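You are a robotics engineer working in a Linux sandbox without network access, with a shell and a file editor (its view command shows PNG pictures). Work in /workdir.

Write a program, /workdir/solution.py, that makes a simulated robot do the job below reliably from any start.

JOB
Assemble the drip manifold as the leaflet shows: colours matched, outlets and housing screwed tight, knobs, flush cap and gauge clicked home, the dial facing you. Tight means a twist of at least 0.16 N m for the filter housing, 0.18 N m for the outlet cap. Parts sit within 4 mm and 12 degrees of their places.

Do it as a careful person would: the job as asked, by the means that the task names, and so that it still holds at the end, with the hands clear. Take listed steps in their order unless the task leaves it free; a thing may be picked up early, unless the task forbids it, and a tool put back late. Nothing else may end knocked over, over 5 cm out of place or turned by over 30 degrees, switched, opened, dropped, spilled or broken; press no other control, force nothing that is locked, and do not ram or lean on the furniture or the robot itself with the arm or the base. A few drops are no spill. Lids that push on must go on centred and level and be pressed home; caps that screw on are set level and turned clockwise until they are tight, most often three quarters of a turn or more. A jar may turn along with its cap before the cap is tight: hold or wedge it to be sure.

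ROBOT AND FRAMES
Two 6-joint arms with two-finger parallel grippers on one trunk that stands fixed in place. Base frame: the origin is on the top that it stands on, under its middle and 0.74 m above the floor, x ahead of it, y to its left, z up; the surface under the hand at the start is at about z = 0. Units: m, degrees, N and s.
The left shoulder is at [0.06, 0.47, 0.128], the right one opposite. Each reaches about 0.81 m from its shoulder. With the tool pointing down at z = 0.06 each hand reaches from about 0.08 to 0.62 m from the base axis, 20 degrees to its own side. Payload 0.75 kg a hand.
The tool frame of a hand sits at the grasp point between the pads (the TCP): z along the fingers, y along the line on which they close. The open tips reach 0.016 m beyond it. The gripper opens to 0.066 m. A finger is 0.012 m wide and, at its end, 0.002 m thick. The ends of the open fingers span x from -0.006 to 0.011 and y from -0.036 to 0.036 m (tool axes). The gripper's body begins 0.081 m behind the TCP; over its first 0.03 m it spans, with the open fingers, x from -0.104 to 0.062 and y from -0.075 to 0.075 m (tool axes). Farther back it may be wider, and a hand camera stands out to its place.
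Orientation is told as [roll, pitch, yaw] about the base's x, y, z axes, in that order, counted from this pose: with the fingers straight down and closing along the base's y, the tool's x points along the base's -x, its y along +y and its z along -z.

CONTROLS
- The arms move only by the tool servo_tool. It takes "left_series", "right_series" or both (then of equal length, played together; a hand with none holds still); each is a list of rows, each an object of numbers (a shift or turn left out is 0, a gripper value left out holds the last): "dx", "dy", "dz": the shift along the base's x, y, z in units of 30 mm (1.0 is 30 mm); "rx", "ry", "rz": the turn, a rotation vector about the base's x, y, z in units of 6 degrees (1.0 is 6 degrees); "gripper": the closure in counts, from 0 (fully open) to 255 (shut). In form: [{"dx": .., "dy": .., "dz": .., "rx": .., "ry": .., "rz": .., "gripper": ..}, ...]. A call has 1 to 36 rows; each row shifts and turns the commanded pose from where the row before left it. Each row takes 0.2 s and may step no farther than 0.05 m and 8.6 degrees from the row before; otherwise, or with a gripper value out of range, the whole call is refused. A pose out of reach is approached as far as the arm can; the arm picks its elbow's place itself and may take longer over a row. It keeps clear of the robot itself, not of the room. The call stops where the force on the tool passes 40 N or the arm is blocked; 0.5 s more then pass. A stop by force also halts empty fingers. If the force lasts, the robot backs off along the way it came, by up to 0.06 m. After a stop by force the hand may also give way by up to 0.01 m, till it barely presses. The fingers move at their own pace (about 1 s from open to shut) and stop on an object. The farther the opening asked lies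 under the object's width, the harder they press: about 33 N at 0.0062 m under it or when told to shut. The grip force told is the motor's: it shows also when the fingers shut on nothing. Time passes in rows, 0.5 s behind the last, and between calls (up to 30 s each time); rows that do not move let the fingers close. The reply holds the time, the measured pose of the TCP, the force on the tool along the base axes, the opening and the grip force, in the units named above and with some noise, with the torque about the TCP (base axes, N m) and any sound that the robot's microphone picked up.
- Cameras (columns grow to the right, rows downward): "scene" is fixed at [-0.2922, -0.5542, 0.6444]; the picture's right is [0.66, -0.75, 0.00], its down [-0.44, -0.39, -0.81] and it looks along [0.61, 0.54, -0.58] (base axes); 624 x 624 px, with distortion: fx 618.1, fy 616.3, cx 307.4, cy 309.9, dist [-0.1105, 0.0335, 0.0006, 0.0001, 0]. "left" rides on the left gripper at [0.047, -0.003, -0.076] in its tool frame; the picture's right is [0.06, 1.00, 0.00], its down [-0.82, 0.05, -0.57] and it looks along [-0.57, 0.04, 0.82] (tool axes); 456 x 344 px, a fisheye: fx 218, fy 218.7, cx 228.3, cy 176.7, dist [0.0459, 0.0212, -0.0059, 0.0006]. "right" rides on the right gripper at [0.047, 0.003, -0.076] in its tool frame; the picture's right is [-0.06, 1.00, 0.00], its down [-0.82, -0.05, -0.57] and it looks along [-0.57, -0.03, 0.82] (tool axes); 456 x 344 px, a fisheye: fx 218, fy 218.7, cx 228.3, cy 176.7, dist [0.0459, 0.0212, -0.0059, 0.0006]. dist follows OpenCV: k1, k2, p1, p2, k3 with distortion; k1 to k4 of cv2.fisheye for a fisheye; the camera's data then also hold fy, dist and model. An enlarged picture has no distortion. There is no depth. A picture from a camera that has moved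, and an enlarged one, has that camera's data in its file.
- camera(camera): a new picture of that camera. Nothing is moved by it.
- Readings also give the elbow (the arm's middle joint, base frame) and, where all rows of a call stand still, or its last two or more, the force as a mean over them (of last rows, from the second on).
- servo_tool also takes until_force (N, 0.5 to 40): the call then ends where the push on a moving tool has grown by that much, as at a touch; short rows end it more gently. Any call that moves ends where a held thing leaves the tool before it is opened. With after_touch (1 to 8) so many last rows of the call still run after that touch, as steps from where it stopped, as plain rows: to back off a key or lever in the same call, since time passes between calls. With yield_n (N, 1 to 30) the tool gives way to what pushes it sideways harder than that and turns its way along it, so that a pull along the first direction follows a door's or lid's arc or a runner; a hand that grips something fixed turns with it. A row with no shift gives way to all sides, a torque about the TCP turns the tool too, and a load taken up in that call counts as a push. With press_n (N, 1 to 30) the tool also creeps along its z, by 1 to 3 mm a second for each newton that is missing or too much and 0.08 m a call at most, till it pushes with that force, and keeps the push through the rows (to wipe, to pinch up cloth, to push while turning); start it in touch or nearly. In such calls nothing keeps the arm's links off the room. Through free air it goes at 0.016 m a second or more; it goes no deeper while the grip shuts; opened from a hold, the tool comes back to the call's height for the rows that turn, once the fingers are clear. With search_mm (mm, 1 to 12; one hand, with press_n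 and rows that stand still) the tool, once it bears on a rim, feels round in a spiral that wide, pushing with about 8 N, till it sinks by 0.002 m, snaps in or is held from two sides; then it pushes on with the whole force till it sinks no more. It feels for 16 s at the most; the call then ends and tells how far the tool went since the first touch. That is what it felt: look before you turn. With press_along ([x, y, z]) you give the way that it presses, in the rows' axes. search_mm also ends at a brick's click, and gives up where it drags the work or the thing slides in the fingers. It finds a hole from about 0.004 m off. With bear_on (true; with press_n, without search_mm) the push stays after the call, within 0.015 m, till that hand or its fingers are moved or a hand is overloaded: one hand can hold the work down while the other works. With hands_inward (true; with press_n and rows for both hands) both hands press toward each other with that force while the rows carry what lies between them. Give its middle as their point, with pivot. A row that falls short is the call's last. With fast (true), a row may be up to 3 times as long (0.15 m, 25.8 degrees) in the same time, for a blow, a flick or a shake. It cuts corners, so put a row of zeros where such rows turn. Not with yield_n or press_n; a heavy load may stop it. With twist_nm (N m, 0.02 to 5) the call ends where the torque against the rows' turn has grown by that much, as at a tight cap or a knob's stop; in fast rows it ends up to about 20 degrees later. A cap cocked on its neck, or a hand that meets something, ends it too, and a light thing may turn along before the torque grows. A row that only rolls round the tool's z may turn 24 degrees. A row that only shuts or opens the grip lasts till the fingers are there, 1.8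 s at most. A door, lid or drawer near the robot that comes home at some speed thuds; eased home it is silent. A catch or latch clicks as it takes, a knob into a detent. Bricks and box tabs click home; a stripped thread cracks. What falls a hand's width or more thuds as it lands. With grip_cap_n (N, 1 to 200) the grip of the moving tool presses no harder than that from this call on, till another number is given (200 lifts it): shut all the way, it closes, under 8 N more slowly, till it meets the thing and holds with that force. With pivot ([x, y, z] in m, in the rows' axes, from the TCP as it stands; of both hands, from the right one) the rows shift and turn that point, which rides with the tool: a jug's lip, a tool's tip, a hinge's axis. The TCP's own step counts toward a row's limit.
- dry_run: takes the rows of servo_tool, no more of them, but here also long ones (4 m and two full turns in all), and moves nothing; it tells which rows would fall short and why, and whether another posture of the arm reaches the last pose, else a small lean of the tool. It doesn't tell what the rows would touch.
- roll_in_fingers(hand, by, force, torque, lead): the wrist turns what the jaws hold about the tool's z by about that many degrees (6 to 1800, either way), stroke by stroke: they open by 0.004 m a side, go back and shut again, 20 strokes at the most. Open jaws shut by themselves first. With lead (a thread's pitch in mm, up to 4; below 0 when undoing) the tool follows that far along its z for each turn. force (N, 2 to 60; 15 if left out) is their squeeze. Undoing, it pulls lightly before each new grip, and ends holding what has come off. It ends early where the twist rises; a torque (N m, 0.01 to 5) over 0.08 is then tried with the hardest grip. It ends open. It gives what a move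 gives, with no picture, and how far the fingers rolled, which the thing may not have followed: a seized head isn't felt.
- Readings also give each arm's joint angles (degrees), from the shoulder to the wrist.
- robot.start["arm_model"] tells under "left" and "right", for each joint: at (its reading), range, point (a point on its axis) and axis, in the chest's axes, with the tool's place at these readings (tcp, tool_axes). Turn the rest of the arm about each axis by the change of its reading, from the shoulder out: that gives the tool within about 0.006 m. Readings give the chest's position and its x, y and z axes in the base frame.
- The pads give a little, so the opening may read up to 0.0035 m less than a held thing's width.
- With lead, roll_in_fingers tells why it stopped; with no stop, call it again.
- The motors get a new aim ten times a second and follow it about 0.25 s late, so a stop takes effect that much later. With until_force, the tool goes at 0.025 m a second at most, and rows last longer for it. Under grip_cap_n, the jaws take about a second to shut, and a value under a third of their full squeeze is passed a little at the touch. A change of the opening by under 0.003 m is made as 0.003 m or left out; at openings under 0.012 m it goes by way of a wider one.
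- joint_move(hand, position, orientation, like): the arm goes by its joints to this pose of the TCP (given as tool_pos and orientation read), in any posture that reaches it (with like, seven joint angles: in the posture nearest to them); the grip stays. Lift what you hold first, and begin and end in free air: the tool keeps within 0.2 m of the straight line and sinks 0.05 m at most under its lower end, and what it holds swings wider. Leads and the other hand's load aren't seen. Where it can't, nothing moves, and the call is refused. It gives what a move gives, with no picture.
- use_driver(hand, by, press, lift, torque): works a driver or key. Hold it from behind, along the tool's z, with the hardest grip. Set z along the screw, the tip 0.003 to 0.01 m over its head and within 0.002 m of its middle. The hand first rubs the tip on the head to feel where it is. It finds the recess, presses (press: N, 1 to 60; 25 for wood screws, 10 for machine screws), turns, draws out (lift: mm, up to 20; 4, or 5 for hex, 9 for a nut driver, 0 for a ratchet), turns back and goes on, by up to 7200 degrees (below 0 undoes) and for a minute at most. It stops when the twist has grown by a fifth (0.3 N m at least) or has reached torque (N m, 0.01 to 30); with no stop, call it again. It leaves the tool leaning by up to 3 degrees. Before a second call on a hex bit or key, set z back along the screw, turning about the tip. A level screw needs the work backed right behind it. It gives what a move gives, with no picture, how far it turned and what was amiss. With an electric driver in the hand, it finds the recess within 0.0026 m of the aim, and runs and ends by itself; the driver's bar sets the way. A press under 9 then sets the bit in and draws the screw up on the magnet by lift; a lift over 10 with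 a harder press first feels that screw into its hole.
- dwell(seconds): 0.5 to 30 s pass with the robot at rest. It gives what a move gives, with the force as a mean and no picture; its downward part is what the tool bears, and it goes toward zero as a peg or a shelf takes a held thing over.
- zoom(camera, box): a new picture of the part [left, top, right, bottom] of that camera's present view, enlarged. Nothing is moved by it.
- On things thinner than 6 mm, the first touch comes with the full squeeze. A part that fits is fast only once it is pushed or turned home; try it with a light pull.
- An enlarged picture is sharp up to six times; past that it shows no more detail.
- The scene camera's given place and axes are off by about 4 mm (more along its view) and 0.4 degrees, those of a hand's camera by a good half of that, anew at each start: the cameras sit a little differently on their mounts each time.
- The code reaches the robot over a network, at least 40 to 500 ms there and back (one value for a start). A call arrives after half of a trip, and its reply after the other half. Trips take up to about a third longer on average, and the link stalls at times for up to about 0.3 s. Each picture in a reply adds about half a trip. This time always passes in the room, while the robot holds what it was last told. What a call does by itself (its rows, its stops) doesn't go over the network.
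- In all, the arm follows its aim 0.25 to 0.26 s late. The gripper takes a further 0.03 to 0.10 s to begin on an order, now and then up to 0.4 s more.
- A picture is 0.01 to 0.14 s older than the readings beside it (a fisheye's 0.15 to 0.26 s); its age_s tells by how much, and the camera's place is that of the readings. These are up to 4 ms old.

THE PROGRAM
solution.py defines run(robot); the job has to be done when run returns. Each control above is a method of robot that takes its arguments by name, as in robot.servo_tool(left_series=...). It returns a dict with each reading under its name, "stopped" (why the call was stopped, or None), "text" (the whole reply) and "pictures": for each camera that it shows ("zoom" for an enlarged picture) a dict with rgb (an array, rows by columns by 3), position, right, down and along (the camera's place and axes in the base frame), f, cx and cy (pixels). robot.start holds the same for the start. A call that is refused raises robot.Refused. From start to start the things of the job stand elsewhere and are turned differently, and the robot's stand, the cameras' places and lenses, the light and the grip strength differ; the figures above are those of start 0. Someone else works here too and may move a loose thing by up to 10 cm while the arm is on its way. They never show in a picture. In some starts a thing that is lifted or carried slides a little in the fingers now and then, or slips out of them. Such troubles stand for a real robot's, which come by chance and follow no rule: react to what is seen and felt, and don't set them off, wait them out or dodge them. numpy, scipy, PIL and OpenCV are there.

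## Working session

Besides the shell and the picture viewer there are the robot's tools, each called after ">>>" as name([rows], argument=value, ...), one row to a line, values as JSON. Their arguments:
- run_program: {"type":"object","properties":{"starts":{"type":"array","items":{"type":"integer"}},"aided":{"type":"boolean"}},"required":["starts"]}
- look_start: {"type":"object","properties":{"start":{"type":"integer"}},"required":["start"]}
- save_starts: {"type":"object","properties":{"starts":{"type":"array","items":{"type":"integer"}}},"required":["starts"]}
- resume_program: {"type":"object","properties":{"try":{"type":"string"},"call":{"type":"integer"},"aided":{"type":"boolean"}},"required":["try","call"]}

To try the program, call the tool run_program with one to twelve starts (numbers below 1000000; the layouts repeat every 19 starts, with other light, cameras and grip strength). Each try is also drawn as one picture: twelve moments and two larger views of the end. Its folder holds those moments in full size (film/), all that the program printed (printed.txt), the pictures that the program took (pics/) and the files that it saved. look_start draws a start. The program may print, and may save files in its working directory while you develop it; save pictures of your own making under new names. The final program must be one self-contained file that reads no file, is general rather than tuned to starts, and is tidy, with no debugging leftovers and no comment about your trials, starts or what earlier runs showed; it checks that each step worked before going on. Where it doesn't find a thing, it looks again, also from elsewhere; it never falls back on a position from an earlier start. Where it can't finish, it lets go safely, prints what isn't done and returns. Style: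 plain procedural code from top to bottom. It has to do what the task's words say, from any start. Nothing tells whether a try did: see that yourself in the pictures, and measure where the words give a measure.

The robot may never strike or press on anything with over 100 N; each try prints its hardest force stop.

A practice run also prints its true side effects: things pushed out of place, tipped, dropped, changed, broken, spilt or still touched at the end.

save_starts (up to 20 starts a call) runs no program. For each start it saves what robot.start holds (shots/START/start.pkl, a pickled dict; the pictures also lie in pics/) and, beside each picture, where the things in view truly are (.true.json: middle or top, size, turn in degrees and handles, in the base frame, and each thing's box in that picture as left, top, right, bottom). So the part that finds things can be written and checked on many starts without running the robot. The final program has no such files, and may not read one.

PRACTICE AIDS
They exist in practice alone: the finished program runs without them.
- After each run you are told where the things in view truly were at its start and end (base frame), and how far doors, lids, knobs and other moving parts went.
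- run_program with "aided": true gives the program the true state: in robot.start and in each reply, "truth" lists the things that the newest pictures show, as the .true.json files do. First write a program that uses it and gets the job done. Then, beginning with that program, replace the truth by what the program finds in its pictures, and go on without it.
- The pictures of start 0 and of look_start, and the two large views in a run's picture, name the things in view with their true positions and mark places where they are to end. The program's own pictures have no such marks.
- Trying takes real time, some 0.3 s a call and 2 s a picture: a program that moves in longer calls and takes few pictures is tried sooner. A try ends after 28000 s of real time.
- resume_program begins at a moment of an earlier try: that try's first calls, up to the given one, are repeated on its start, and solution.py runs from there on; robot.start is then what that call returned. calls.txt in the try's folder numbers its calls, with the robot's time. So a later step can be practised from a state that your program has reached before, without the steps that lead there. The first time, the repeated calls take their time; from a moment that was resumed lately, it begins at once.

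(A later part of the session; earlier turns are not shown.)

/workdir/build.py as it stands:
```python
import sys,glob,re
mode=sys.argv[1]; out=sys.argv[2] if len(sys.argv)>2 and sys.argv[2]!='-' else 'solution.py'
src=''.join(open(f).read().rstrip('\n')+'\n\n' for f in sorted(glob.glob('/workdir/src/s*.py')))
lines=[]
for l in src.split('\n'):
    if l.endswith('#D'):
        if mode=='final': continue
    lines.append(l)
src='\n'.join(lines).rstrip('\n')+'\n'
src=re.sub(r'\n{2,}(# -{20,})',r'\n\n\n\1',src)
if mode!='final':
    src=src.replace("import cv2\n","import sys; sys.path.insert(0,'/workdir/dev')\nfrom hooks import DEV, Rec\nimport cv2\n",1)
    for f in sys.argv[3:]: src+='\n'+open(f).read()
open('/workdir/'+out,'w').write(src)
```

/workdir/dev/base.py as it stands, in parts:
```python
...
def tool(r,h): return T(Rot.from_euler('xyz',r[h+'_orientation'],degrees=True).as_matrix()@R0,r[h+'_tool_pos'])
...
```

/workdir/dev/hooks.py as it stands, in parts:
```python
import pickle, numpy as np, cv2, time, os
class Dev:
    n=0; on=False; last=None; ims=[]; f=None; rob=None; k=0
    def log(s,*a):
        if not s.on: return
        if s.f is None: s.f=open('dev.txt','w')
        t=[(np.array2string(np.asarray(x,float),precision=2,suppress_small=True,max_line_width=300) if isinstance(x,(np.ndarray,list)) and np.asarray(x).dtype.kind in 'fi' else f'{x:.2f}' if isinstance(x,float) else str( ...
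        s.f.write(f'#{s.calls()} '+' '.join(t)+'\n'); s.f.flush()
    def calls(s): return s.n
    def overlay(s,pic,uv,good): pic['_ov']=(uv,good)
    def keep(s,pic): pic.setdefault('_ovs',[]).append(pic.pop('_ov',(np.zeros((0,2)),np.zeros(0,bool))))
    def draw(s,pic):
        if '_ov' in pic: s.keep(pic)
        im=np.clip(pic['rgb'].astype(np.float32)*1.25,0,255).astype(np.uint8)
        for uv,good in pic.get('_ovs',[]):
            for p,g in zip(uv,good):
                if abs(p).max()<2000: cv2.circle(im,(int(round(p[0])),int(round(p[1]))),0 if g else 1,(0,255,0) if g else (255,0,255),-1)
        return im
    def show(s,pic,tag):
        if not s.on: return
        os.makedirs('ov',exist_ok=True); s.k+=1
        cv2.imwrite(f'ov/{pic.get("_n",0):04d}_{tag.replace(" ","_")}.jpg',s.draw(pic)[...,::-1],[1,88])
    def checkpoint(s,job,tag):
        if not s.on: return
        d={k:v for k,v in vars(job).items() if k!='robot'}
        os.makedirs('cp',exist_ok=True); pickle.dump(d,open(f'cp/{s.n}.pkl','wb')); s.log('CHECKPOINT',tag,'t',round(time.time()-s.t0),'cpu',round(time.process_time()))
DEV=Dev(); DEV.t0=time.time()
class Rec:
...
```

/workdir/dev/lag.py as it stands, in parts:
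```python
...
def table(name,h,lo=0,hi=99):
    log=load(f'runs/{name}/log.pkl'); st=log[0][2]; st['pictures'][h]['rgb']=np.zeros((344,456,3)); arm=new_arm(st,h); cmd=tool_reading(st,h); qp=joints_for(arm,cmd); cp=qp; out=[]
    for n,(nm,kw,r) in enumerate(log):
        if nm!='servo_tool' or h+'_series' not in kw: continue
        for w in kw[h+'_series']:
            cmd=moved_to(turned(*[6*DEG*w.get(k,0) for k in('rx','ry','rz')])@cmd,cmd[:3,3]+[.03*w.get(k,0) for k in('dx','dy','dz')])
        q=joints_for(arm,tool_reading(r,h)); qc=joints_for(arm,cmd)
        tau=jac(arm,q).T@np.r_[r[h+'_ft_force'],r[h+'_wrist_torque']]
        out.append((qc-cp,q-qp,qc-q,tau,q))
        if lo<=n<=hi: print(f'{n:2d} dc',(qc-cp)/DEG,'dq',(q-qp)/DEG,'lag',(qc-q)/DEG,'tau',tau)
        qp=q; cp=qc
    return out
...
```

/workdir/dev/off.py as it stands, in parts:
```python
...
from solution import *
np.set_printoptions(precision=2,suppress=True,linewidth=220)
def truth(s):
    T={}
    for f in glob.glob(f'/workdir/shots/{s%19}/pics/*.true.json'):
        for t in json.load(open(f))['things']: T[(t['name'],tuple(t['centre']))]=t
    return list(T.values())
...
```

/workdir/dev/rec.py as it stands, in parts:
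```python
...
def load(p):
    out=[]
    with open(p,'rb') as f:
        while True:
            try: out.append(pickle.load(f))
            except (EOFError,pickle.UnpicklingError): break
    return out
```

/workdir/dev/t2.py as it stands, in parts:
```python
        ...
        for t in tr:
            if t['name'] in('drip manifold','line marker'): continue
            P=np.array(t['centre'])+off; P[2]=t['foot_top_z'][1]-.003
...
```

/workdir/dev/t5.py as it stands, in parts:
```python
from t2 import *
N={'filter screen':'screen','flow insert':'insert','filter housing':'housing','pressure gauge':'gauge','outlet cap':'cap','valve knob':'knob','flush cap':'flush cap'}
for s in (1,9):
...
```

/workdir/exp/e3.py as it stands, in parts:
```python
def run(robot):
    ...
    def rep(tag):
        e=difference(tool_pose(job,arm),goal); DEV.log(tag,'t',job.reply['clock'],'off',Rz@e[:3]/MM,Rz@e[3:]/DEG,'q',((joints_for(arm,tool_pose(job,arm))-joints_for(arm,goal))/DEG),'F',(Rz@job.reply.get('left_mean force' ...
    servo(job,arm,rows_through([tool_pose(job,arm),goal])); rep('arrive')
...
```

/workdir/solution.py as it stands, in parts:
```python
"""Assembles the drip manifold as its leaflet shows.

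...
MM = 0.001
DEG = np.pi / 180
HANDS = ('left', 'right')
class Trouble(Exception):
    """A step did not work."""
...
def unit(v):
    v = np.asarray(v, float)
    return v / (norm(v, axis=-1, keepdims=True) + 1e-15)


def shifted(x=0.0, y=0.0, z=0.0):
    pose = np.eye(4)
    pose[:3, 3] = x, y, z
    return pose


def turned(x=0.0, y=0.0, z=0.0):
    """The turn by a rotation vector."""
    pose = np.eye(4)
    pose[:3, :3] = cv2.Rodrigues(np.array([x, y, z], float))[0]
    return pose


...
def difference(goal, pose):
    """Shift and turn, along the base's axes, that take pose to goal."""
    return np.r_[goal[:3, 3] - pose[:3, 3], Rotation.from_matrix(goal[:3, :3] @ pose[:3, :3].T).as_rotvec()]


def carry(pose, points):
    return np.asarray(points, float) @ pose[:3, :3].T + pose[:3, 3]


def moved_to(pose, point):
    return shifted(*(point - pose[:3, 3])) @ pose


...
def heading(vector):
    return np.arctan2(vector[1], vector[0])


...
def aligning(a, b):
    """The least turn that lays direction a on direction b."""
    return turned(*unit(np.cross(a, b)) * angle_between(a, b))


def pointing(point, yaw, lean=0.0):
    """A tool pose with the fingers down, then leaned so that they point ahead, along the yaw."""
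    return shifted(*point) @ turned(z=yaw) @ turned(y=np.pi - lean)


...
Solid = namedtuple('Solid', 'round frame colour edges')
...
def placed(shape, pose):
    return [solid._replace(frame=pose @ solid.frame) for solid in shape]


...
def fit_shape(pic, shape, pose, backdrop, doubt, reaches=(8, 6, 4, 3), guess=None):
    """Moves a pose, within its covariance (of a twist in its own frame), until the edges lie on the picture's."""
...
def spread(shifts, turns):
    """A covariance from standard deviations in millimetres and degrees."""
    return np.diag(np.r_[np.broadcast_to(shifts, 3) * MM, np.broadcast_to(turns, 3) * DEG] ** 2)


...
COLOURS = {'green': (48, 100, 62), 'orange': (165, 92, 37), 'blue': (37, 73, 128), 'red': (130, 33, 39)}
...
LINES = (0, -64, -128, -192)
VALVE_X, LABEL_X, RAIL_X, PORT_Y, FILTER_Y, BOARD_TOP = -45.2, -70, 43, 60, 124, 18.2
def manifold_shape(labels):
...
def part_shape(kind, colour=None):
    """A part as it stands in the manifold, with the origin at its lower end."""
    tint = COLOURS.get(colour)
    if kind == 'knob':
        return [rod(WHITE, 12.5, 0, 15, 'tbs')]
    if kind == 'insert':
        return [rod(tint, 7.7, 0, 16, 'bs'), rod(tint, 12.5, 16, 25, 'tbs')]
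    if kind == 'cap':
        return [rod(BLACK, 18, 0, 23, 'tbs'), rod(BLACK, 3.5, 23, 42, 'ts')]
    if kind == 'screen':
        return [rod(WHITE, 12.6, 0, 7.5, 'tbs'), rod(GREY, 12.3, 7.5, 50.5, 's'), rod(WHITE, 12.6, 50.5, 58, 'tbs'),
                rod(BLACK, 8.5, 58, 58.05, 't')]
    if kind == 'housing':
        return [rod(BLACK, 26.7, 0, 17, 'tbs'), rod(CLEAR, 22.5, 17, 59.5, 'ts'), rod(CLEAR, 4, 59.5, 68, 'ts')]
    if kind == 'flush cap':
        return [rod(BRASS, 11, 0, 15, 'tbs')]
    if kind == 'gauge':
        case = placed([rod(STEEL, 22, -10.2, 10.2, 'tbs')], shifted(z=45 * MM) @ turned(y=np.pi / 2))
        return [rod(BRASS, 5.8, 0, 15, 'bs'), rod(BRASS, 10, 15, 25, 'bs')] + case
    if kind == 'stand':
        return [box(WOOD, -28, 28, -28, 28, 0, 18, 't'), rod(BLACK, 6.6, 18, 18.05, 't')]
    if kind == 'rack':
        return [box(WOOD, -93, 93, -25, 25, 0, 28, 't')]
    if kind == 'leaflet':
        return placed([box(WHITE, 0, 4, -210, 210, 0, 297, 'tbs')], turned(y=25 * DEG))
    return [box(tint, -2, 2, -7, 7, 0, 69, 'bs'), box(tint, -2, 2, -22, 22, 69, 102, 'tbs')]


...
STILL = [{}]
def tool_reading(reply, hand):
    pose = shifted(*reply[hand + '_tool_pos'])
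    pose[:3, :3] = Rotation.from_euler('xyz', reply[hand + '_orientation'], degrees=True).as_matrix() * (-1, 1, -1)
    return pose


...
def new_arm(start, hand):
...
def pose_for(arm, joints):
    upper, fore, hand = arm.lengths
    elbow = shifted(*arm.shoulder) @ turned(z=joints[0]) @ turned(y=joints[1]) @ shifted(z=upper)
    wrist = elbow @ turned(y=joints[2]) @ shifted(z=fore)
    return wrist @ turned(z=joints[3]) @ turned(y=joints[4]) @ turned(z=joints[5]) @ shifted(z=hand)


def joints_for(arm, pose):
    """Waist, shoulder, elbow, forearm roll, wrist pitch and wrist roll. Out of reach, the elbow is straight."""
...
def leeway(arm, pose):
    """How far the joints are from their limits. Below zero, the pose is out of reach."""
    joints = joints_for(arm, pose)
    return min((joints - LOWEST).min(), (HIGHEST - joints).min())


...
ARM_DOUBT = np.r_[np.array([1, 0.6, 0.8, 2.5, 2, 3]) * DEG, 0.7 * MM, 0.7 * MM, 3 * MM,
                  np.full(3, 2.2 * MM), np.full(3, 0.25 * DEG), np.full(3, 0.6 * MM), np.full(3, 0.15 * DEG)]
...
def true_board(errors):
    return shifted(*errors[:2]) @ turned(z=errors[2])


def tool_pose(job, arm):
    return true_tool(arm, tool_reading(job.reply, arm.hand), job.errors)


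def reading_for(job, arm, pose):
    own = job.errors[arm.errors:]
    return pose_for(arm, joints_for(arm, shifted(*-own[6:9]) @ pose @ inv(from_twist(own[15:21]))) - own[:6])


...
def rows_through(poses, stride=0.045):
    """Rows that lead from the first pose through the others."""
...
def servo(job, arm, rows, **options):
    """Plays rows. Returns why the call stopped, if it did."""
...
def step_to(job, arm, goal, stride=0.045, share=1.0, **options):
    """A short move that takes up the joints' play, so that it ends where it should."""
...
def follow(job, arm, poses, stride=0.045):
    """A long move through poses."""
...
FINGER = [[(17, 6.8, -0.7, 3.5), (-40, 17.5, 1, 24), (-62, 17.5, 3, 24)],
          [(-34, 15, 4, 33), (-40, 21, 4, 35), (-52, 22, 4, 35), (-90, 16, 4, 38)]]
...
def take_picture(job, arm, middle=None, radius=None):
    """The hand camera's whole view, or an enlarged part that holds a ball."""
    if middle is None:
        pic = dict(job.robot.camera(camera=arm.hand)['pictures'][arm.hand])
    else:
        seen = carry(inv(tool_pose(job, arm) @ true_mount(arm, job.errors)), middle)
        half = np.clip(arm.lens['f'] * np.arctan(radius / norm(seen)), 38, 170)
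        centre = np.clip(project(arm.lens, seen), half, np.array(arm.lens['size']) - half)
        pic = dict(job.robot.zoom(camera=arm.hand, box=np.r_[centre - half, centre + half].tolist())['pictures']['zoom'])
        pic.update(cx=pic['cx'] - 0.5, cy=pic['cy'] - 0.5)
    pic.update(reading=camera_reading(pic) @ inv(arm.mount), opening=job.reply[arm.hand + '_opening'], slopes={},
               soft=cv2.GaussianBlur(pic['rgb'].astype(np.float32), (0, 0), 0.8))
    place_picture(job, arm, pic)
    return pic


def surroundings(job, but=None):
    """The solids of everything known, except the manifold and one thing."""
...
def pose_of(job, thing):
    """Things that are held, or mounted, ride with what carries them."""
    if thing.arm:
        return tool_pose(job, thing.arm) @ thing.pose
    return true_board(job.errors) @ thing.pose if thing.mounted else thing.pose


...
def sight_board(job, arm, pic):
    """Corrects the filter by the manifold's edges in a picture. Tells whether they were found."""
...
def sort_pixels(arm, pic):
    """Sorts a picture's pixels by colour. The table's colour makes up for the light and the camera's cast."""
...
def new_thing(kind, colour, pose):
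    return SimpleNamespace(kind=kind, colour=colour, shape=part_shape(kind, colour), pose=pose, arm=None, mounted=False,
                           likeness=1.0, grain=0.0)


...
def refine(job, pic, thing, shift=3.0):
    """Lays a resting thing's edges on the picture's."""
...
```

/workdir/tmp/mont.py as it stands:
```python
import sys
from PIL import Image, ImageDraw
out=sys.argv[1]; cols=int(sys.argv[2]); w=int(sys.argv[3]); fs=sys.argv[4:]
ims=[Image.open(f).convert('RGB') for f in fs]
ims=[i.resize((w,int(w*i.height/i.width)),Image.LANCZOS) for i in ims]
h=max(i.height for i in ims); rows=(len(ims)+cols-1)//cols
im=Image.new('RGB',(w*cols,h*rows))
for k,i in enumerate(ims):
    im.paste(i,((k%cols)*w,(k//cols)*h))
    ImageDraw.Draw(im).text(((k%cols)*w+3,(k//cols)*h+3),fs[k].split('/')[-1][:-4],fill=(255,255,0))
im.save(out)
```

View /workdir/tmp/a.png

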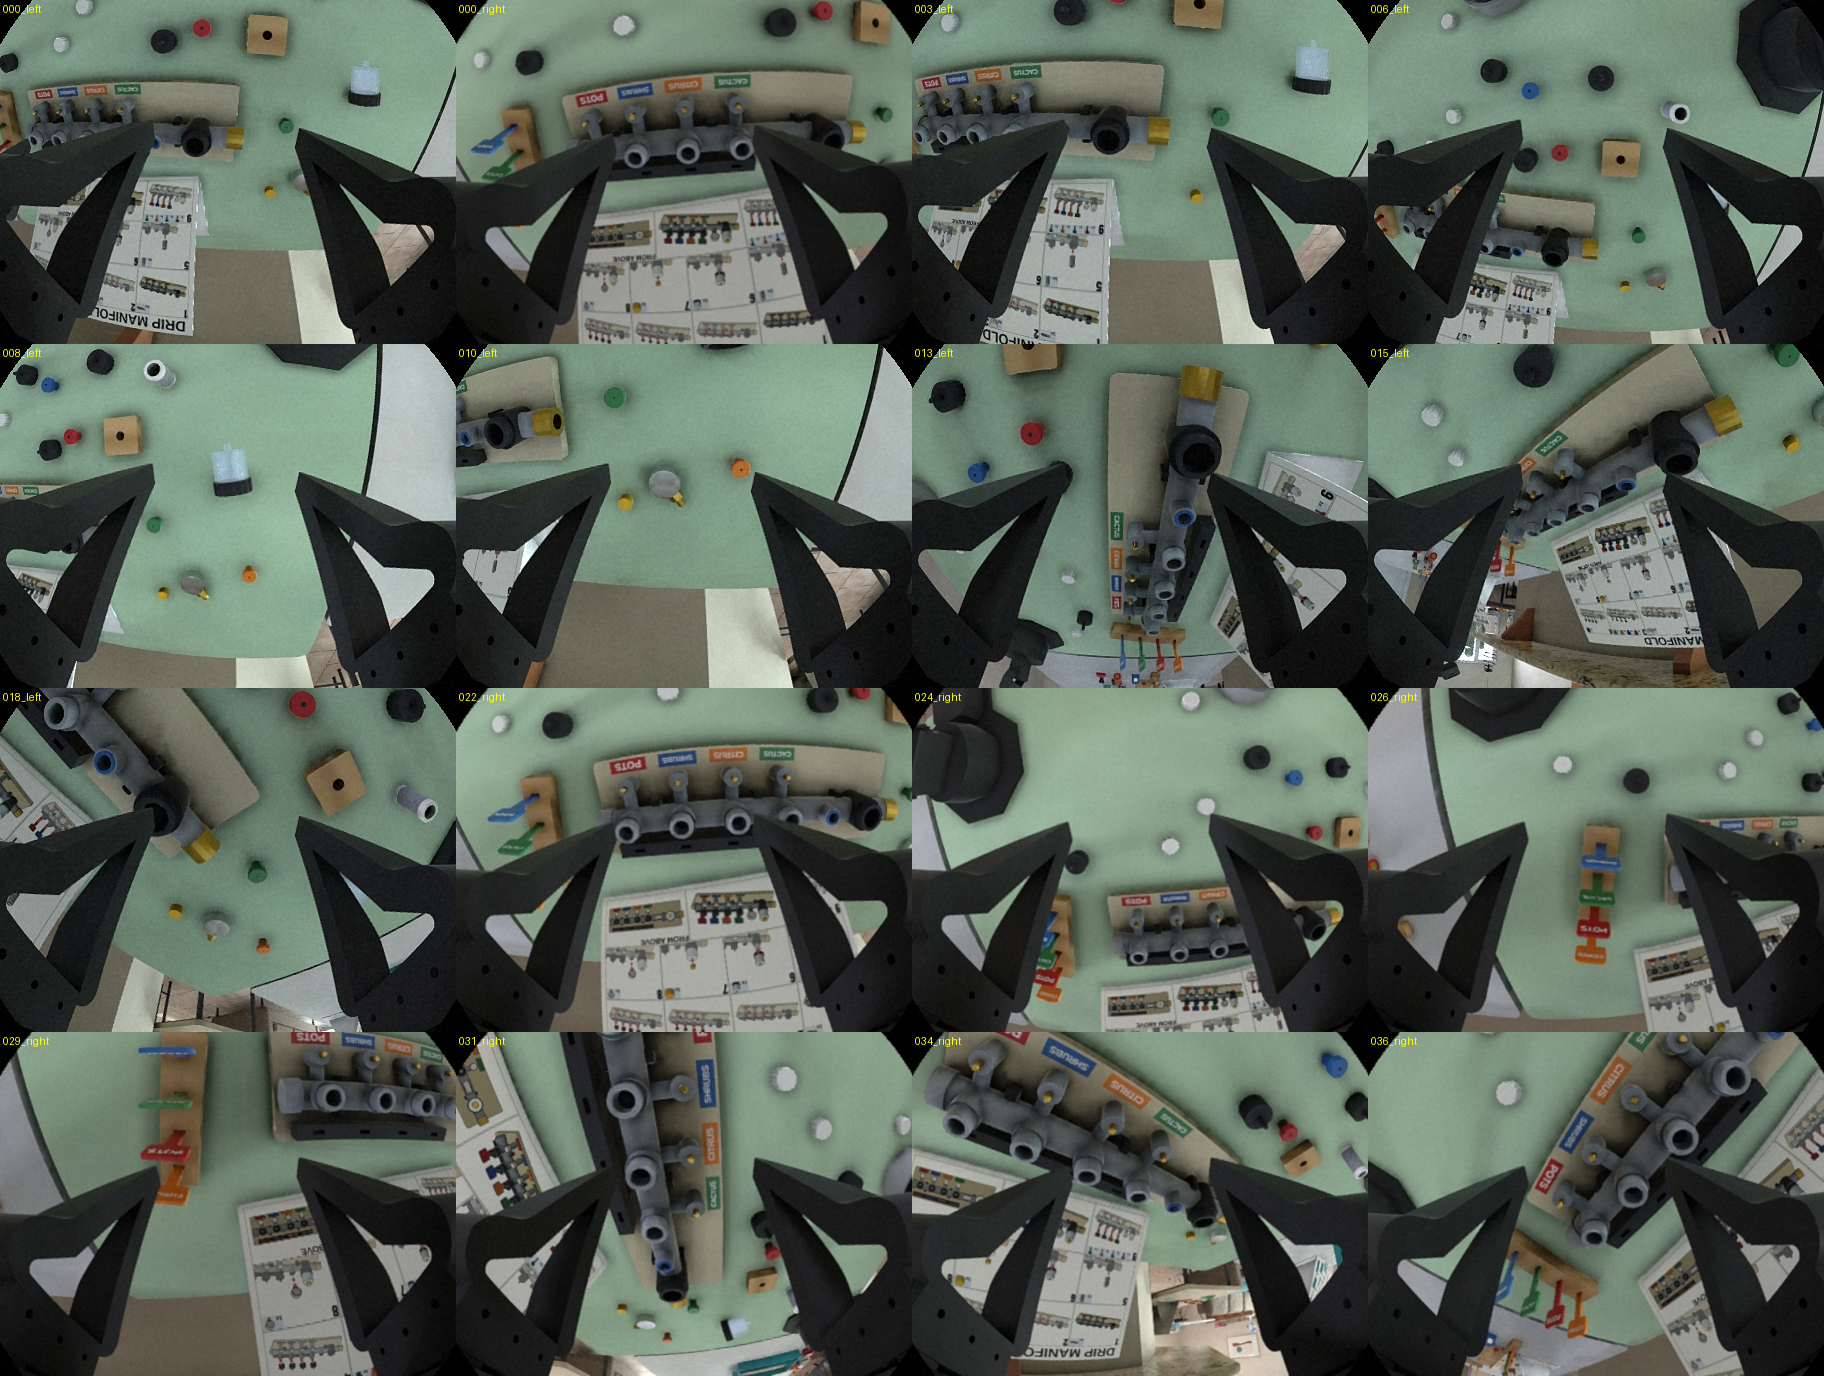

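```bash
cd /workdir && cat > src/s7_move.py <<'EOF'
# ---------------------------------------------------------------- moving about

# The gripper's rail, its two cameras and the wrist, as boxes in the tool's frame (mm).
HAND_BOXES = [(-25, 25, -75, 75, -105, -81), (47, 62, -10, 10, -95, -70), (-104, -25, -22, 22, -150, -90),
              (-35, 35, -35, 35, -230, -105)]
HAND_BODY = np.array([(x, y, z) for x0, x1, y0, y1, z0, z1 in HAND_BOXES for x in np.linspace(x0, x1, 4)
                      for y in np.linspace(y0, y1, 2 + (y1 - y0) // 20) for z in np.linspace(z0, z1, 3)]) * MM
TIP = 0.016
OVERHEAD = 0.165
WIND_UP = np.array([1, 4, 2.2, 1.2, -1.6, 1.2]) * DEG
SHOULDER = np.eye(6)[1]


def hand_points(opening):
    """Points on the hand's surface, in the tool's frame."""
    points = [HAND_BODY]
    for hull in FINGER:
        levels = np.array(hull)[::-1]
        z = np.linspace(levels[0, 0], levels[-1, 0], 12)
        width, inner, outer = (np.interp(z, levels[:, 0], column) for column in levels.T[1:])
        points += [np.c_[x * width, side * (opening / 2 / MM + face), z] * MM
                   for x in (-1, 0, 1) for face in (inner, outer) for side in (-1, 1)]
    return np.vstack(points)


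def shape_points(shape):
    """Points on a shape's surface."""
    around = np.arange(8) * np.pi / 4
    ring = np.c_[np.cos(around), np.sin(around)]
    return np.vstack([carry(solid.frame, np.c_[ring if solid.round else ring.round(), np.full(8, z)])
                      for solid in shape for z in (-1, 0, 1)])


def clearance(points, solids, enough=0.03):
    """The least distance between points and solids, as far as it is under what is enough."""
    frames = np.array([solid.frame for solid in solids])
    extent = abs(frames[:, :3, :3]).sum(2) + enough
    near = ((frames[:, :3, 3] + extent > points.min(0)) & (frames[:, :3, 3] - extent < points.max(0))).all(1)
    for number in np.flatnonzero(near):
        halves = norm(frames[number, :3, :3], axis=0)
        local = abs((points - frames[number, :3, 3]) @ (frames[number, :3, :3] / halves))
        beyond = local - halves
        if solids[number].round:
            beyond[:, :2] = (norm(local[:, :2], axis=1) - halves[0])[:, None] * (1, 0) - (0, 1)
        enough = min(enough, (norm(np.maximum(beyond, 0), axis=1) + np.minimum(beyond.max(1), 0)).min())
    return enough


def obstacles(job, but=None):
    """Everything that stands on the table, except one thing."""
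    solids = placed(job.manifold, true_board(job.errors)) + job.fixtures
    return solids + [solid for thing in job.things if thing is not but and not thing.arm
                     for solid in placed(thing.shape, pose_of(job, thing))]


def set_grip(job, arm, opening, force=200):
    count = float(np.clip((0.066 - opening) / 0.00026, 0, 255))
    servo(job, arm, [{'gripper': count}], grip_cap_n=force)
    return job.reply[arm.hand + '_opening']


def within_reach(arm, pose):
    """The pose, drawn towards the middle of the arm's range until the arm can take it."""
    outward = unit((pose[:3, 3] - arm.shoulder) * (1, 1, 0))
    for shift in np.arange(0, 0.2, 0.005):
        for tried in (shifted(*-shift * outward) @ pose, shifted(*shift * outward) @ pose):
            if leeway(arm, tried) >= 0:
                return tried
    return pose


def overhead(arm, pose):
    """The pose, raised until hand and load pass over everything."""
    points = hand_points(0.066)
    if arm.held:
        points = np.vstack([points, carry(arm.held.pose, shape_points(arm.held.shape))])
    return within_reach(arm, shifted(z=max(0, OVERHEAD - carry(pose, points)[:, 2].min())) @ pose)


def travel(job, arm, goal):
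    """Goes up, across and down to a pose."""
    here = tool_pose(job, arm)
    first, last = (joints_for(arm, overhead(arm, pose)) for pose in (here, goal))
    shares = np.linspace(0, 1, 2 + int(abs(last - first).max() / (16 * DEG)))
    across = [overhead(arm, pose_for(arm, first + share * (last - first))) for share in shares]
    rise = within_reach(arm, shifted(z=min(0.05, across[0][2, 3] - here[2, 3])) @ here)
    above = within_reach(arm, shifted(z=min(0.05, across[-1][2, 3] - goal[2, 3])) @ goal)
    if follow(job, arm, [rise] + across + [above, goal]):
        raise Trouble('the %s arm was stopped on its way: %s' % (arm.hand, job.reply['stopped']))


def move_joints(job, arm, changes, **options):
    """Takes the joints' commands through changes, each counted from where they are now."""
    command = joints_for(arm, tool_reading(job.reply, arm.hand)) + arm.trail
    return servo(job, arm, rows_through([pose_for(arm, command + change) for change in [0] + changes]) + STILL, **options)


def wind_to(job, arm, goal):
    """Friction swallows small moves. So this one begins with a short way back, and every joint arrives in one sense."""
    change = joints_for(arm, reading_for(job, arm, goal)) - joints_for(arm, tool_reading(job.reply, arm.hand))
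    change += np.sign(WIND_UP) * arm.play - arm.trail
    move_joints(job, arm, [change - WIND_UP, change - WIND_UP, change])
    arm.trail = np.sign(WIND_UP) * arm.play
EOF
cat > exp/common.py <<'EOF'
import pickle, json, glob
NAMES={'filter screen':'screen','flow insert':'insert','filter housing':'housing','pressure gauge':'gauge','outlet cap':'cap','valve knob':'knob','flush cap':'flush cap','line marker':'marker'}
def dev_truth(s):
    T={}
    for f in glob.glob(f'/workdir/shots/{s%19}/pics/*.true.json'):
        for t in json.load(open(f))['things']: T[(t['name'],tuple(t['centre']))]=t
    return list(T.values())
def dev_start():
    import os
    return int(os.getcwd().split('start')[-1].split('_')[0])
def dev_resume(robot,run,call):
    job=SimpleNamespace(**pickle.load(open(glob.glob(f'/workdir/runs/{run:03d}_*/cp/{call}.pkl')[0],'rb'))); job.robot=Rec(robot,call); return job
def dev_job(robot):
    robot=Rec(robot); start=robot.start
    job=SimpleNamespace(robot=robot,reply=start,arms=[new_arm(start,h) for h in HANDS],errors=np.zeros(45),things=[],fixtures=[])
    job.doubt=np.diag(np.r_[.01,.01,.03,ARM_DOUBT,ARM_DOUBT]**2); job.manifold=manifold_shape(list(COLOURS))
    tr=dev_truth(dev_start()); m=[t for t in tr if t['name']=='drip manifold'][0]
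    B=shifted(*m['centre'])@turned(z=(m['yaw']+90)*DEG)@shifted(.012,.022,-.039); job.errors[:3]=B[0,3],B[1,3],heading(B[:,0])
    for t in tr:
        k=NAMES.get(t['name'])
        if k in('knob','cap','screen','flush cap','insert'): job.things.append(new_thing(k,'green' if k=='insert' else None,shifted(*t['centre'][:2])))
    for arm in job.arms:
        other=job.arms[arm is job.arms[0]]; s=arm.side
        follow(job,other,[pointing([.3,-.5*s,.26],0,0)])
        for x,y,z,yaw,lean in ((.36,.14,.23,0,0),(.38,.12,.17,-90,0),(.32,.10,.16,-45,25),(.36,.12,.17,50,0)):
            follow(job,arm,[pointing([x,y*s,z],yaw*s*DEG,lean*DEG)]); pic=take_picture(job,arm); sight_board(job,arm,pic); DEV.show(pic,'cal')
            if z>.2:
                sort_pixels(arm,pic)
    return job
def rep(job,arm,tag=''):
    r=job.reply; h=arm.hand; p=inv(true_board(job.errors))@tool_pose(job,arm)
    DEV.log(tag,'M',p[:3,3]/MM,'z',p[:3,2]/DEG*[1,1,0],'F',np.array(r[h+'_ft_force']),'T',np.array(r[h+'_wrist_torque']),'open',r[h+'_opening']/MM,r[h+'_grip_force'],'|',r['stopped'],'|',[l for l in r['text'].split('\n') if not l.startswith(('left_','right_','chest','clock'))])
EOF
cat > exp/e6.py <<'EOF'
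def run(robot):
    job=dev_job(robot); DEV.checkpoint(job,'cal'); rep(job,job.arms[1]); print(job.reply['text'])
    for t in job.things: print(t.kind,t.pose[:2,3])
EOF
python build.py dev solution.py exp/common.py exp/e6.py && python -c "import solution"
```

```text
(no output)
```

>>> run_program(starts=[0])

```text
start 0: the program crashed; ended at 31 s after 18 calls; force stops 0; side effects: none; picture: runs/014_start0/film.png
truly, at the start (base frame, m): drip manifold middle [0.393, -0.001, 0.039], turned -90.0 degrees; filter screen middle [0.238, 0.164, 0.029], turned 63.0 degrees; flow insert middle [0.109, -0.04, 0.013], turned -79.0 degrees; line marker middle [0.321, -0.298, 0.056], turned -89.0 degrees; flow insert middle [0.256, 0.053, 0.013], turned 61.0 degrees; line marker middle [0.413, -0.297, 0.056], turned -89.0 degrees; flow insert middle [0.17, -0.149, 0.013], turned 24.0 degrees; line marker middle [0.275, -0.299, 0.056], turned -89.0 degrees; flow insert middle [0.155, 0.226, 0.013], turned -161.0 degrees; line marker middle [0.367, -0.298, 0.056], turned -89.0 degrees; filter housing middle [0.459, 0.347, 0.025], turned -21.0 degrees; pressure gauge middle [0.264, 0.279, 0.01], turned -160.0 degrees; outlet cap middle [0.267, 0.444, 0.021], turned -105.0 degrees; valve knob middle [0.214, 0.109, 0.008], turned -3.0 degrees; outlet cap middle [0.357, 0.376, 0.021], turned -61.0 degrees; valve knob middle [0.3, -0.387, 0.008], turned 165.0 degrees
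truly, at the end (base frame, m): drip manifold middle [0.393, -0.001, 0.039], turned -90.0 degrees; filter screen middle [0.238, 0.164, 0.029], turned 63.0 degrees; flow insert middle [0.109, -0.04, 0.013], turned -79.0 degrees; line marker middle [0.321, -0.298, 0.056], turned -89.0 degrees; flow insert middle [0.256, 0.053, 0.013], turned 61.0 degrees; line marker middle [0.413, -0.297, 0.056], turned -89.0 degrees; flow insert middle [0.17, -0.149, 0.013], turned 24.0 degrees; line marker middle [0.275, -0.299, 0.056], turned -89.0 degrees; flow insert middle [0.155, 0.226, 0.013], turned -161.0 degrees; line marker middle [0.367, -0.298, 0.056], turned -89.0 degrees; filter housing middle [0.459, 0.347, 0.025], turned -21.0 degrees; flush cap middle [0.087, 0.297, 0.008], turned -177.0 degrees; pressure gauge middle [0.264, 0.279, 0.01], turned -160.0 degrees; outlet cap middle [0.267, 0.444, 0.021], turned -105.0 degrees; valve knob middle [0.214, 0.109, 0.008], turned -3.0 degrees; outlet cap middle [0.357, 0.376, 0.021], turned -61.0 degrees
Traceback (most recent call last):
  File "solution.py", line 925, in run
    job=dev_job(robot); DEV.checkpoint(job,'cal'); rep(job,job.arms[1]); print(job.reply['text'])
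                        ~~~~~~~~~~~~~~^^^^^^^^^^^
  File "/workdir/dev/hooks.py", line 26, in checkpoint
    os.makedirs('cp',exist_ok=True); pickle.dump(d,open(f'cp/{s.n}.pkl','wb')); s.log('CHECKPOINT',tag,'t',round(time.time()-s.t0),'cpu',round(time.process_time()))
                                     ~~~~~~~~~~~^^^^^^^^^^^^^^^^^^^^^^^^^^^^^^
_pickle.PicklingError: Can't pickle <class '<run_path>.Solid'>: import of module '<run_path>' failed
```

```bash
cd /workdir && python - <<'EOF'
s=open('dev/hooks.py').read()
s=s.replace("class Dev:","def mk(*a): return DEV.Solid(*a)\nclass P(pickle.Pickler):\n    def reducer_override(s,o): return (mk,tuple(o)) if type(o).__name__=='Solid' else NotImplemented\nclass Dev:")
s=s.replace("pickle.dump(d,open(f'cp/{s.n}.pkl','wb'));","f=open(f'cp/{s.n}.pkl','wb'); P(f).dump(d); f.close();")
open('dev/hooks.py','w').write(s)
s=open('exp/common.py').read()
s=s.replace("import pickle, json, glob\n","import pickle, json, glob\nDEV.Solid=Solid\n")
open('exp/common.py','w').write(s)
s=open('dev/off.py').read()
s=s.replace("np.set_printoptions","DEV.Solid=Solid\nnp.set_printoptions")
open('dev/off.py','w').write(s)
EOF
cat runs/014_start0/dev.txt
cat > exp/e6.py <<'EOF'
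def look_at(job,arm,t,radius,shift):
    pic=take_picture(job,arm,carry(t.pose,[0,0,.01]),radius)
    fit=refine(job,pic,t,shift); DEV.log('look',t.kind,t.pose[:3,3]/MM,fit.match,fit.count,'in tool',(inv(tool_pose(job,arm))@t.pose)[:3,3]/MM); DEV.show(pic,'look'); return fit
def dev_pick(job,arm,t,yaw,lean,tips,width,hover=.05):
    grip=lambda up: pointing(t.pose[:3,3]+(0,0,tips+up),yaw,lean)@shifted(z=-TIP)
    set_grip(job,arm,min(width+.022,.066))
    travel(job,arm,grip(hover)); rep(job,arm,'hover')
    look_at(job,arm,t,.04,5); look_at(job,arm,t,.028,2)
    follow(job,arm,[grip(.004)]); DEV.log('err',difference(tool_pose(job,arm),grip(.004))[:3]/MM)
    for _ in range(3):
        step_to(job,arm,grip(0)); e=difference(tool_pose(job,arm),grip(0))[:3]/MM; DEV.log('err',e)
        if abs(e).max()<1.3: break
    look_at(job,arm,t,.028,2)
    set_grip(job,arm,0); rep(job,arm,'shut')
    t.pose=inv(tool_pose(job,arm))@t.pose; t.pose[1,3]=0; t.arm=arm; arm.held=t
    in_hand(job,arm)
    follow(job,arm,[within_reach(arm,shifted(z=.05)@tool_pose(job,arm))]); rep(job,arm,'lifted'); in_hand(job,arm)
def in_hand(job,arm,pic=None,radius=.028):
    t=arm.held; pose=pose_of(job,t)
    if pic is None: pic=take_picture(job,arm,carry(pose,[0,0,.01]),radius)
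    axes=np.kron(np.eye(2),t.pose[:3,:3]); doubt=axes.T@spread((2,1,1.5),(2,3,.01))@axes
    fit=fit_shape(pic,t.shape,pose,surroundings(job,t)+placed(job.manifold,true_board(job.errors)),doubt); DEV.keep(pic); DEV.show(pic,'hand')
    if fit.match>.3: t.pose=inv(pic['tool'])@fit.pose
    DEV.log('in hand',t.pose[:3,3]/MM,t.pose[:3,2]/DEG,fit.match,fit.count)
def dev_align(job,arm,spot,yaw,gap=.005):
    t=arm.held
    def goal(up):
        axis=t.pose[:3,2]; tool=pointing([0,0,0],yaw,0); tool=aligning(tool[:3,:3]@axis,[0,0,1])@tool
        return moved_to(tool,carry(true_board(job.errors),spot)+(0,0,up)-carry(tool,t.pose[:3,3]))
    travel(job,arm,goal(.035)); pic=take_picture(job,arm); sight_board(job,arm,pic); DEV.show(pic,'board')
    wind_to(job,arm,goal(.012))
    for k in range(8):
        if k<2:
            pic=take_picture(job,arm,carry(true_board(job.errors),spot),.06); sight_board(job,arm,pic); DEV.keep(pic); in_hand(job,arm,pic)
        wind_to(job,arm,goal(gap)); p=inv(true_board(job.errors))@pose_of(job,t); e=(p[:3,3]-spot)/MM; DEV.log('align',e,p[:3,2]/DEG)
        if k>=2 and norm(e[:2])<.5: break
    pic=take_picture(job,arm,carry(true_board(job.errors),spot),.03); DEV.show(pic,'aligned')
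def run(robot):
    job=dev_job(robot); DEV.checkpoint(job,'cal'); print(job.reply['text'])
    arm=job.arms[1]; t=min(job.things,key=lambda t:norm(t.pose[:2,3]-(.3,-.387)))
    dev_pick(job,arm,t,0,0,.004,.025); DEV.checkpoint(job,'picked')
    spot=np.array([VALVE_X,LINES[3],56])*MM
    dev_align(job,arm,spot,45*DEG); DEV.checkpoint(job,'aligned')
    r=norm((tool_pose(job,arm)[:3,3]-arm.shoulder)[:2])
    for k in range(7):
        move_joints(job,arm,[SHOULDER*.005/r]); p=inv(true_board(job.errors))@pose_of(job,t); rep(job,arm,'down %s'%np.round((p[:3,3]-spot)/MM,1))
    pic=take_picture(job,arm,carry(true_board(job.errors),spot),.04); DEV.show(pic,'down')
    set_grip(job,arm,.04); rep(job,arm,'open'); follow(job,arm,[shifted(z=.06)@tool_pose(job,arm)])
    pic=take_picture(job,arm,carry(true_board(job.errors),spot),.04); DEV.show(pic,'after')
EOF
python build.py dev solution.py exp/common.py exp/e6.py && python -c "import solution"
```

```text
#3 board left blur 16.10 match 0.87 367 surprise 1.22 move [-0.47 -2.61 -5.72] [-0.35 -0.5  -0.58]
#5 board left blur 2.97 match 0.85 381 surprise 1.22 move [ 1.03 -3.9   0.79] [-0.17 -0.09 -0.02]
#7 board left blur 2.11 match 0.81 267 surprise 1.19 move [ 2.48 -0.5  -0.1 ] [ 0.25 -0.12  0.19]
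#9 board left blur 1.54 match 0.90 202 surprise 0.82 move [ 0.47  0.52 -0.  ] [-0.15 -0.08  0.04]
#12 board right blur 15.43 match 0.89 401 surprise 1.90 move [-0.45  8.05 -5.39] [ 0.43 -1.7   2.54]
#14 board right blur 3.41 match 0.88 473 surprise 1.31 move [1.77 2.15 0.61] [ 0.12 -0.53 -0.06]
#16 board right blur 1.73 match 0.85 361 surprise 2.38 move [3.59 1.97 0.87] [-0.35 -0.36 -0.16]
#18 board right blur 1.43 match 0.92 377 surprise 0.60 move [ 0.59 -0.12  0.22] [ 0.04 -0.08 -0.02]
```

>>> run_program(starts=[0])

```text
start 0: the program ran to its end; ended at 77 s after 56 calls; force stops 0; side effects: none; picture: runs/015_start0/film.png
truly, at the start (base frame, m): drip manifold middle [0.393, -0.001, 0.039], turned -90.0 degrees; filter screen middle [0.238, 0.164, 0.029], turned 63.0 degrees; flow insert middle [0.109, -0.04, 0.013], turned -79.0 degrees; line marker middle [0.321, -0.298, 0.056], turned -89.0 degrees; flow insert middle [0.256, 0.053, 0.013], turned 61.0 degrees; line marker middle [0.413, -0.297, 0.056], turned -89.0 degrees; flow insert middle [0.17, -0.149, 0.013], turned 24.0 degrees; line marker middle [0.275, -0.299, 0.056], turned -89.0 degrees; flow insert middle [0.155, 0.226, 0.013], turned -161.0 degrees; line marker middle [0.367, -0.298, 0.056], turned -89.0 degrees; filter housing middle [0.459, 0.347, 0.025], turned -21.0 degrees; pressure gauge middle [0.264, 0.279, 0.01], turned -160.0 degrees; outlet cap middle [0.267, 0.444, 0.021], turned -105.0 degrees; valve knob middle [0.214, 0.109, 0.008], turned -3.0 degrees; outlet cap middle [0.357, 0.376, 0.021], turned -61.0 degrees; valve knob middle [0.3, -0.387, 0.008], turned 165.0 degrees
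truly, at the end (base frame, m): drip manifold middle [0.393, -0.001, 0.039], turned -90.0 degrees; filter screen middle [0.238, 0.164, 0.029], turned 63.0 degrees; flow insert middle [0.109, -0.04, 0.013], turned -79.0 degrees; line marker middle [0.325, -0.298, 0.056], turned -89.0 degrees; flow insert middle [0.256, 0.053, 0.013], turned 61.0 degrees; line marker middle [0.416, -0.297, 0.056], turned -89.0 degrees; flow insert middle [0.17, -0.149, 0.013], turned 24.0 degrees; line marker middle [0.278, -0.299, 0.056], turned -89.0 degrees; flow insert middle [0.155, 0.226, 0.013], turned -161.0 degrees; line marker middle [0.37, -0.298, 0.056], turned -89.0 degrees; filter housing middle [0.459, 0.347, 0.025], turned -21.0 degrees; flush cap middle [0.087, 0.297, 0.008], turned -177.0 degrees; pressure gauge middle [0.264, 0.279, 0.01], turned -160.0 degrees; outlet cap middle [0.267, 0.444, 0.021], turned -105.0 degrees; valve knob middle [0.214, 0.109, 0.008], turned -3.0 degrees; outlet cap middle [0.357, 0.376, 0.021], turned -61.0 degrees
clock: 30.6
left_tool_pos: [0.2975, 0.499, 0.2663]
left_orientation: [-2.0, 0.3, -0.9]
left_ft_force: [3.2, -0.3, -1.9]
left_wrist_torque: [0.07, -0.19, 0.02]
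left_opening: 0.066
left_grip_force: 0.1
left_joint angles: [-8.6, -21.8, 0.0, 104.7, 1.9, 97.8, -9.3]
left_elbow: [0.0039, 0.462, 0.429]
right_tool_pos: [0.3644, -0.1127, 0.1647]
right_orientation: [-0.1, -2.2, -46.8]
right_ft_force: [-10.0, -12.4, -5.4]
right_wrist_torque: [0.24, -0.32, 0.05]
right_opening: 0.066
right_grip_force: 0.1
right_joint angles: [50.5, 22.8, 0.0, 70.6, -2.2, 87.0, 97.4]
right_elbow: [0.1691, -0.338, 0.3821]
right joints allow a turn about the tool's z of: [70.0, -270.0]
chest position: [-0.0002, 0.0, 0.128]
chest axes: [[1.0, 0.0, 0.0], [0.0, 1.0, 0.0], [0.0, 0.0, 1.0]]
```

```bash
cd /workdir && tail -n +9 runs/015_start0/dev.txt | cut -c1-330; python tmp/mont.py tmp/a.png 4 400 $(ls runs/015_start0/ov/* | tail -n +9)
```

```text
#18 CHECKPOINT cal t 32 cpu 1
#20 hover M [-101.89 -410.67   74.39] z [-1.68  1.36 -0.  ] F [ 0.7 -0.4  6.2] T [-0.24  0.36  0.06] open 46.90 0.00 | None | ["right joints allow a turn about the tool's z of: [160.0, -180.0]"]
#21 look knob [ 300. -387.    0.] 0.27 34 in tool [-7.1   0.98 74.26]
#22 look knob [ 300. -387.    0.] 0.12 26 in tool [-7.1   0.98 74.26]
#23 err [-1.38  0.46  1.67]
#24 step want [-0.23  1.33 -0.05  0.05 -0.94  0.5 ] slack [-0.4  0.  -1.1  0.   0.   0. ] got [-0.07  1.6  -0.6  -0.14 -1.19  0.75] trail [-0.36  0.88 -0.01 -0.01 -0.1  -0.09]
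#24 err [3.94 1.64 0.79]
#25 step want [-0.16 -0.27  0.54  0.19  0.25 -0.24] slack [ 0.   -2.03  0.56  0.16  0.45 -0.06] got [-0.08 -0.69  0.16  0.04  0.63  0.28] trail [-0.28 -0.74  0.94  0.3  -0.04 -0.68]
#25 err [2.13 0.71 3.28]
#26 step want [-0.08  0.41  0.39  0.15 -0.39 -0.53] slack [ 0.    1.89  0.    0.   -0.31  0.  ] got [-0.09  0.6   0.52  0.36 -0.26 -0.54] trail [-0.19  0.96  0.42 -0.06 -0.48 -0.13]
#26 err [-1.79 -0.12 -1.28]
#27 look knob [ 300. -387.    0.] 0.10 18 in tool [-1.94  0.13 18.7 ]
#28 shut M [ -98.87 -409.14   18.32] z [-0.46 -0.11 -0.  ] F [ 1.4 -2.1 11.2] T [-0.07  0.43 -0.03] open 24.30 33.20 | None | ["right joints allow a turn about the tool's z of: [160.0, -190.0]"]
#29 in hand [-2.05  0.   18.3 ] [  0.46  -0.11 -57.29] 0.09 13
#30 lifted M [ -96.09 -407.42   70.12] z [-0.22  0.15 -0.  ] F [ 1.2  1.2 -9.1] T [ 0.2  -0.32 -0.02] open 24.30 33.70 | None | ["right joints allow a turn about the tool's z of: [160.0, -190.0]"]
#31 in hand [-2.05  0.   18.3 ] [  0.46  -0.11 -57.29] 0.11 16
#31 CHECKPOINT picked t 51 cpu 1
#33 board right blur 1.40 match 0.80 114 surprise 0.70 move [-0.57  0.28  0.12] [ 0.03 -0.01  0.  ]
#35 board right blur 1.55 match 0.88 152 surprise 1.56 move [-0.25  0.65  0.06] [ 0.02 -0.01 -0.02]
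#35 in hand [-2.05  0.   18.3 ] [  0.46  -0.11 -57.29] 0.12 9
#36 align [-0.26 -1.67  6.71] [ 0.05  0.15 57.3 ]
#37 board right blur 1.04 match 0.85 157 surprise 0.65 move [0.11 0.04 0.09] [ 0.01 -0.06  0.01]
#37 in hand [-2.05  0.   18.3 ] [  0.46  -0.11 -57.29] 0.09 6
#38 align [ 1.24 -1.1   5.39] [ 0.06 -0.35 57.29]
#39 align [-0.37  1.8   6.61] [ 0.16  0.11 57.3 ]
#40 align [-2.51 -1.28  4.1 ] [-0.05  0.02 57.3 ]
#41 align [2.05 2.88 3.61] [-0.2   0.16 57.3 ]
#42 align [-0.67 -0.48  6.42] [ 0.03 -0.05 57.3 ]
#43 align [ 0.74 -0.54  4.42] [-0.04 -0.13 57.3 ]
#44 align [-0.32 -1.51  6.33] [ 0.09  0.15 57.3 ]
#45 CHECKPOINT aligned t 82 cpu 1
#46 down [-1.8 -1.5  1.2] M [ -48.24 -194.71   75.53] z [-0.66 -0.94 -0.  ] F [2.6 1.4 4.7] T [-0.27  0.29  0.02] open 24.10 32.70 | None | ["right joints allow a turn about the tool's z of: [170.0, -170.0]"]
#47 down [-2.1 -1.6  0.2] M [ -48.45 -194.8    74.55] z [-0.8  -0.94 -0.  ] F [-5.  -6.9 10.2] T [ 0.33 -0.21 -0.02] open 24.10 32.70 | None | ["right joints allow a turn about the tool's z of: [170.0, -170.0]"]
#48 down [-2.1 -1.7 -0.1] M [ -48.45 -194.8    74.26] z [-0.86 -1.02 -0.  ] F [ -9.4 -10.6  15. ] T [ 0.26 -0.14  0.  ] open 24.10 33.30 | None | ["right joints allow a turn about the tool's z of: [170.0, -170.0]"]
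#49 down [-2.1 -1.8 -1.7] M [ -48.36 -194.89   72.6 ] z [-1.06 -1.25 -0.  ] F [-8.  -9.3 20.4] T [-0.08  0.05  0.02] open 24.10 33.00 | None | ["right joints allow a turn about the tool's z of: [170.0, -170.0]"]
#50 down [ -3.9  -3.9 -15.1] M [ -49.81 -196.55   59.28] z [-2.38 -2.61 -0.  ] F [-3.2 -5.7 10.9] T [ 0.18 -0.18 -0.04] open 24.30 32.90 | None | ["right joints allow a turn about the tool's z of: [170.0, -170.0]"]
#51 down [ -4.4  -5.2 -17.4] M [ -50.22 -197.75   57.03] z [-2.56 -2.98 -0.  ] F [ 0.  -2.3 17.3] T [-0.37  0.37 -0.01] open 24.10 33.10 | None | ["right joints allow a turn about the tool's z of: [170.0, -170.0]"]
#52 down [ -5.4  -6.  -23.4] M [ -51.04 -198.34   51.05] z [-3.15 -3.66 -0.  ] F [-5.  -6.6 14.1] T [-0.28  0.29 -0.02] open 24.10 33.10 | None | ["right joints allow a turn about the tool's z of: [170.0, -170.0]"]
#54 open M [ -51.54 -197.64   43.83] z [-3.47 -3.9  -0.  ] F [1.  1.4 6.1] T [-0.27  0.27  0.  ] open 40.00 0.10 | None | ["right joints allow a turn about the tool's z of: [170.0, -170.0]"]
```

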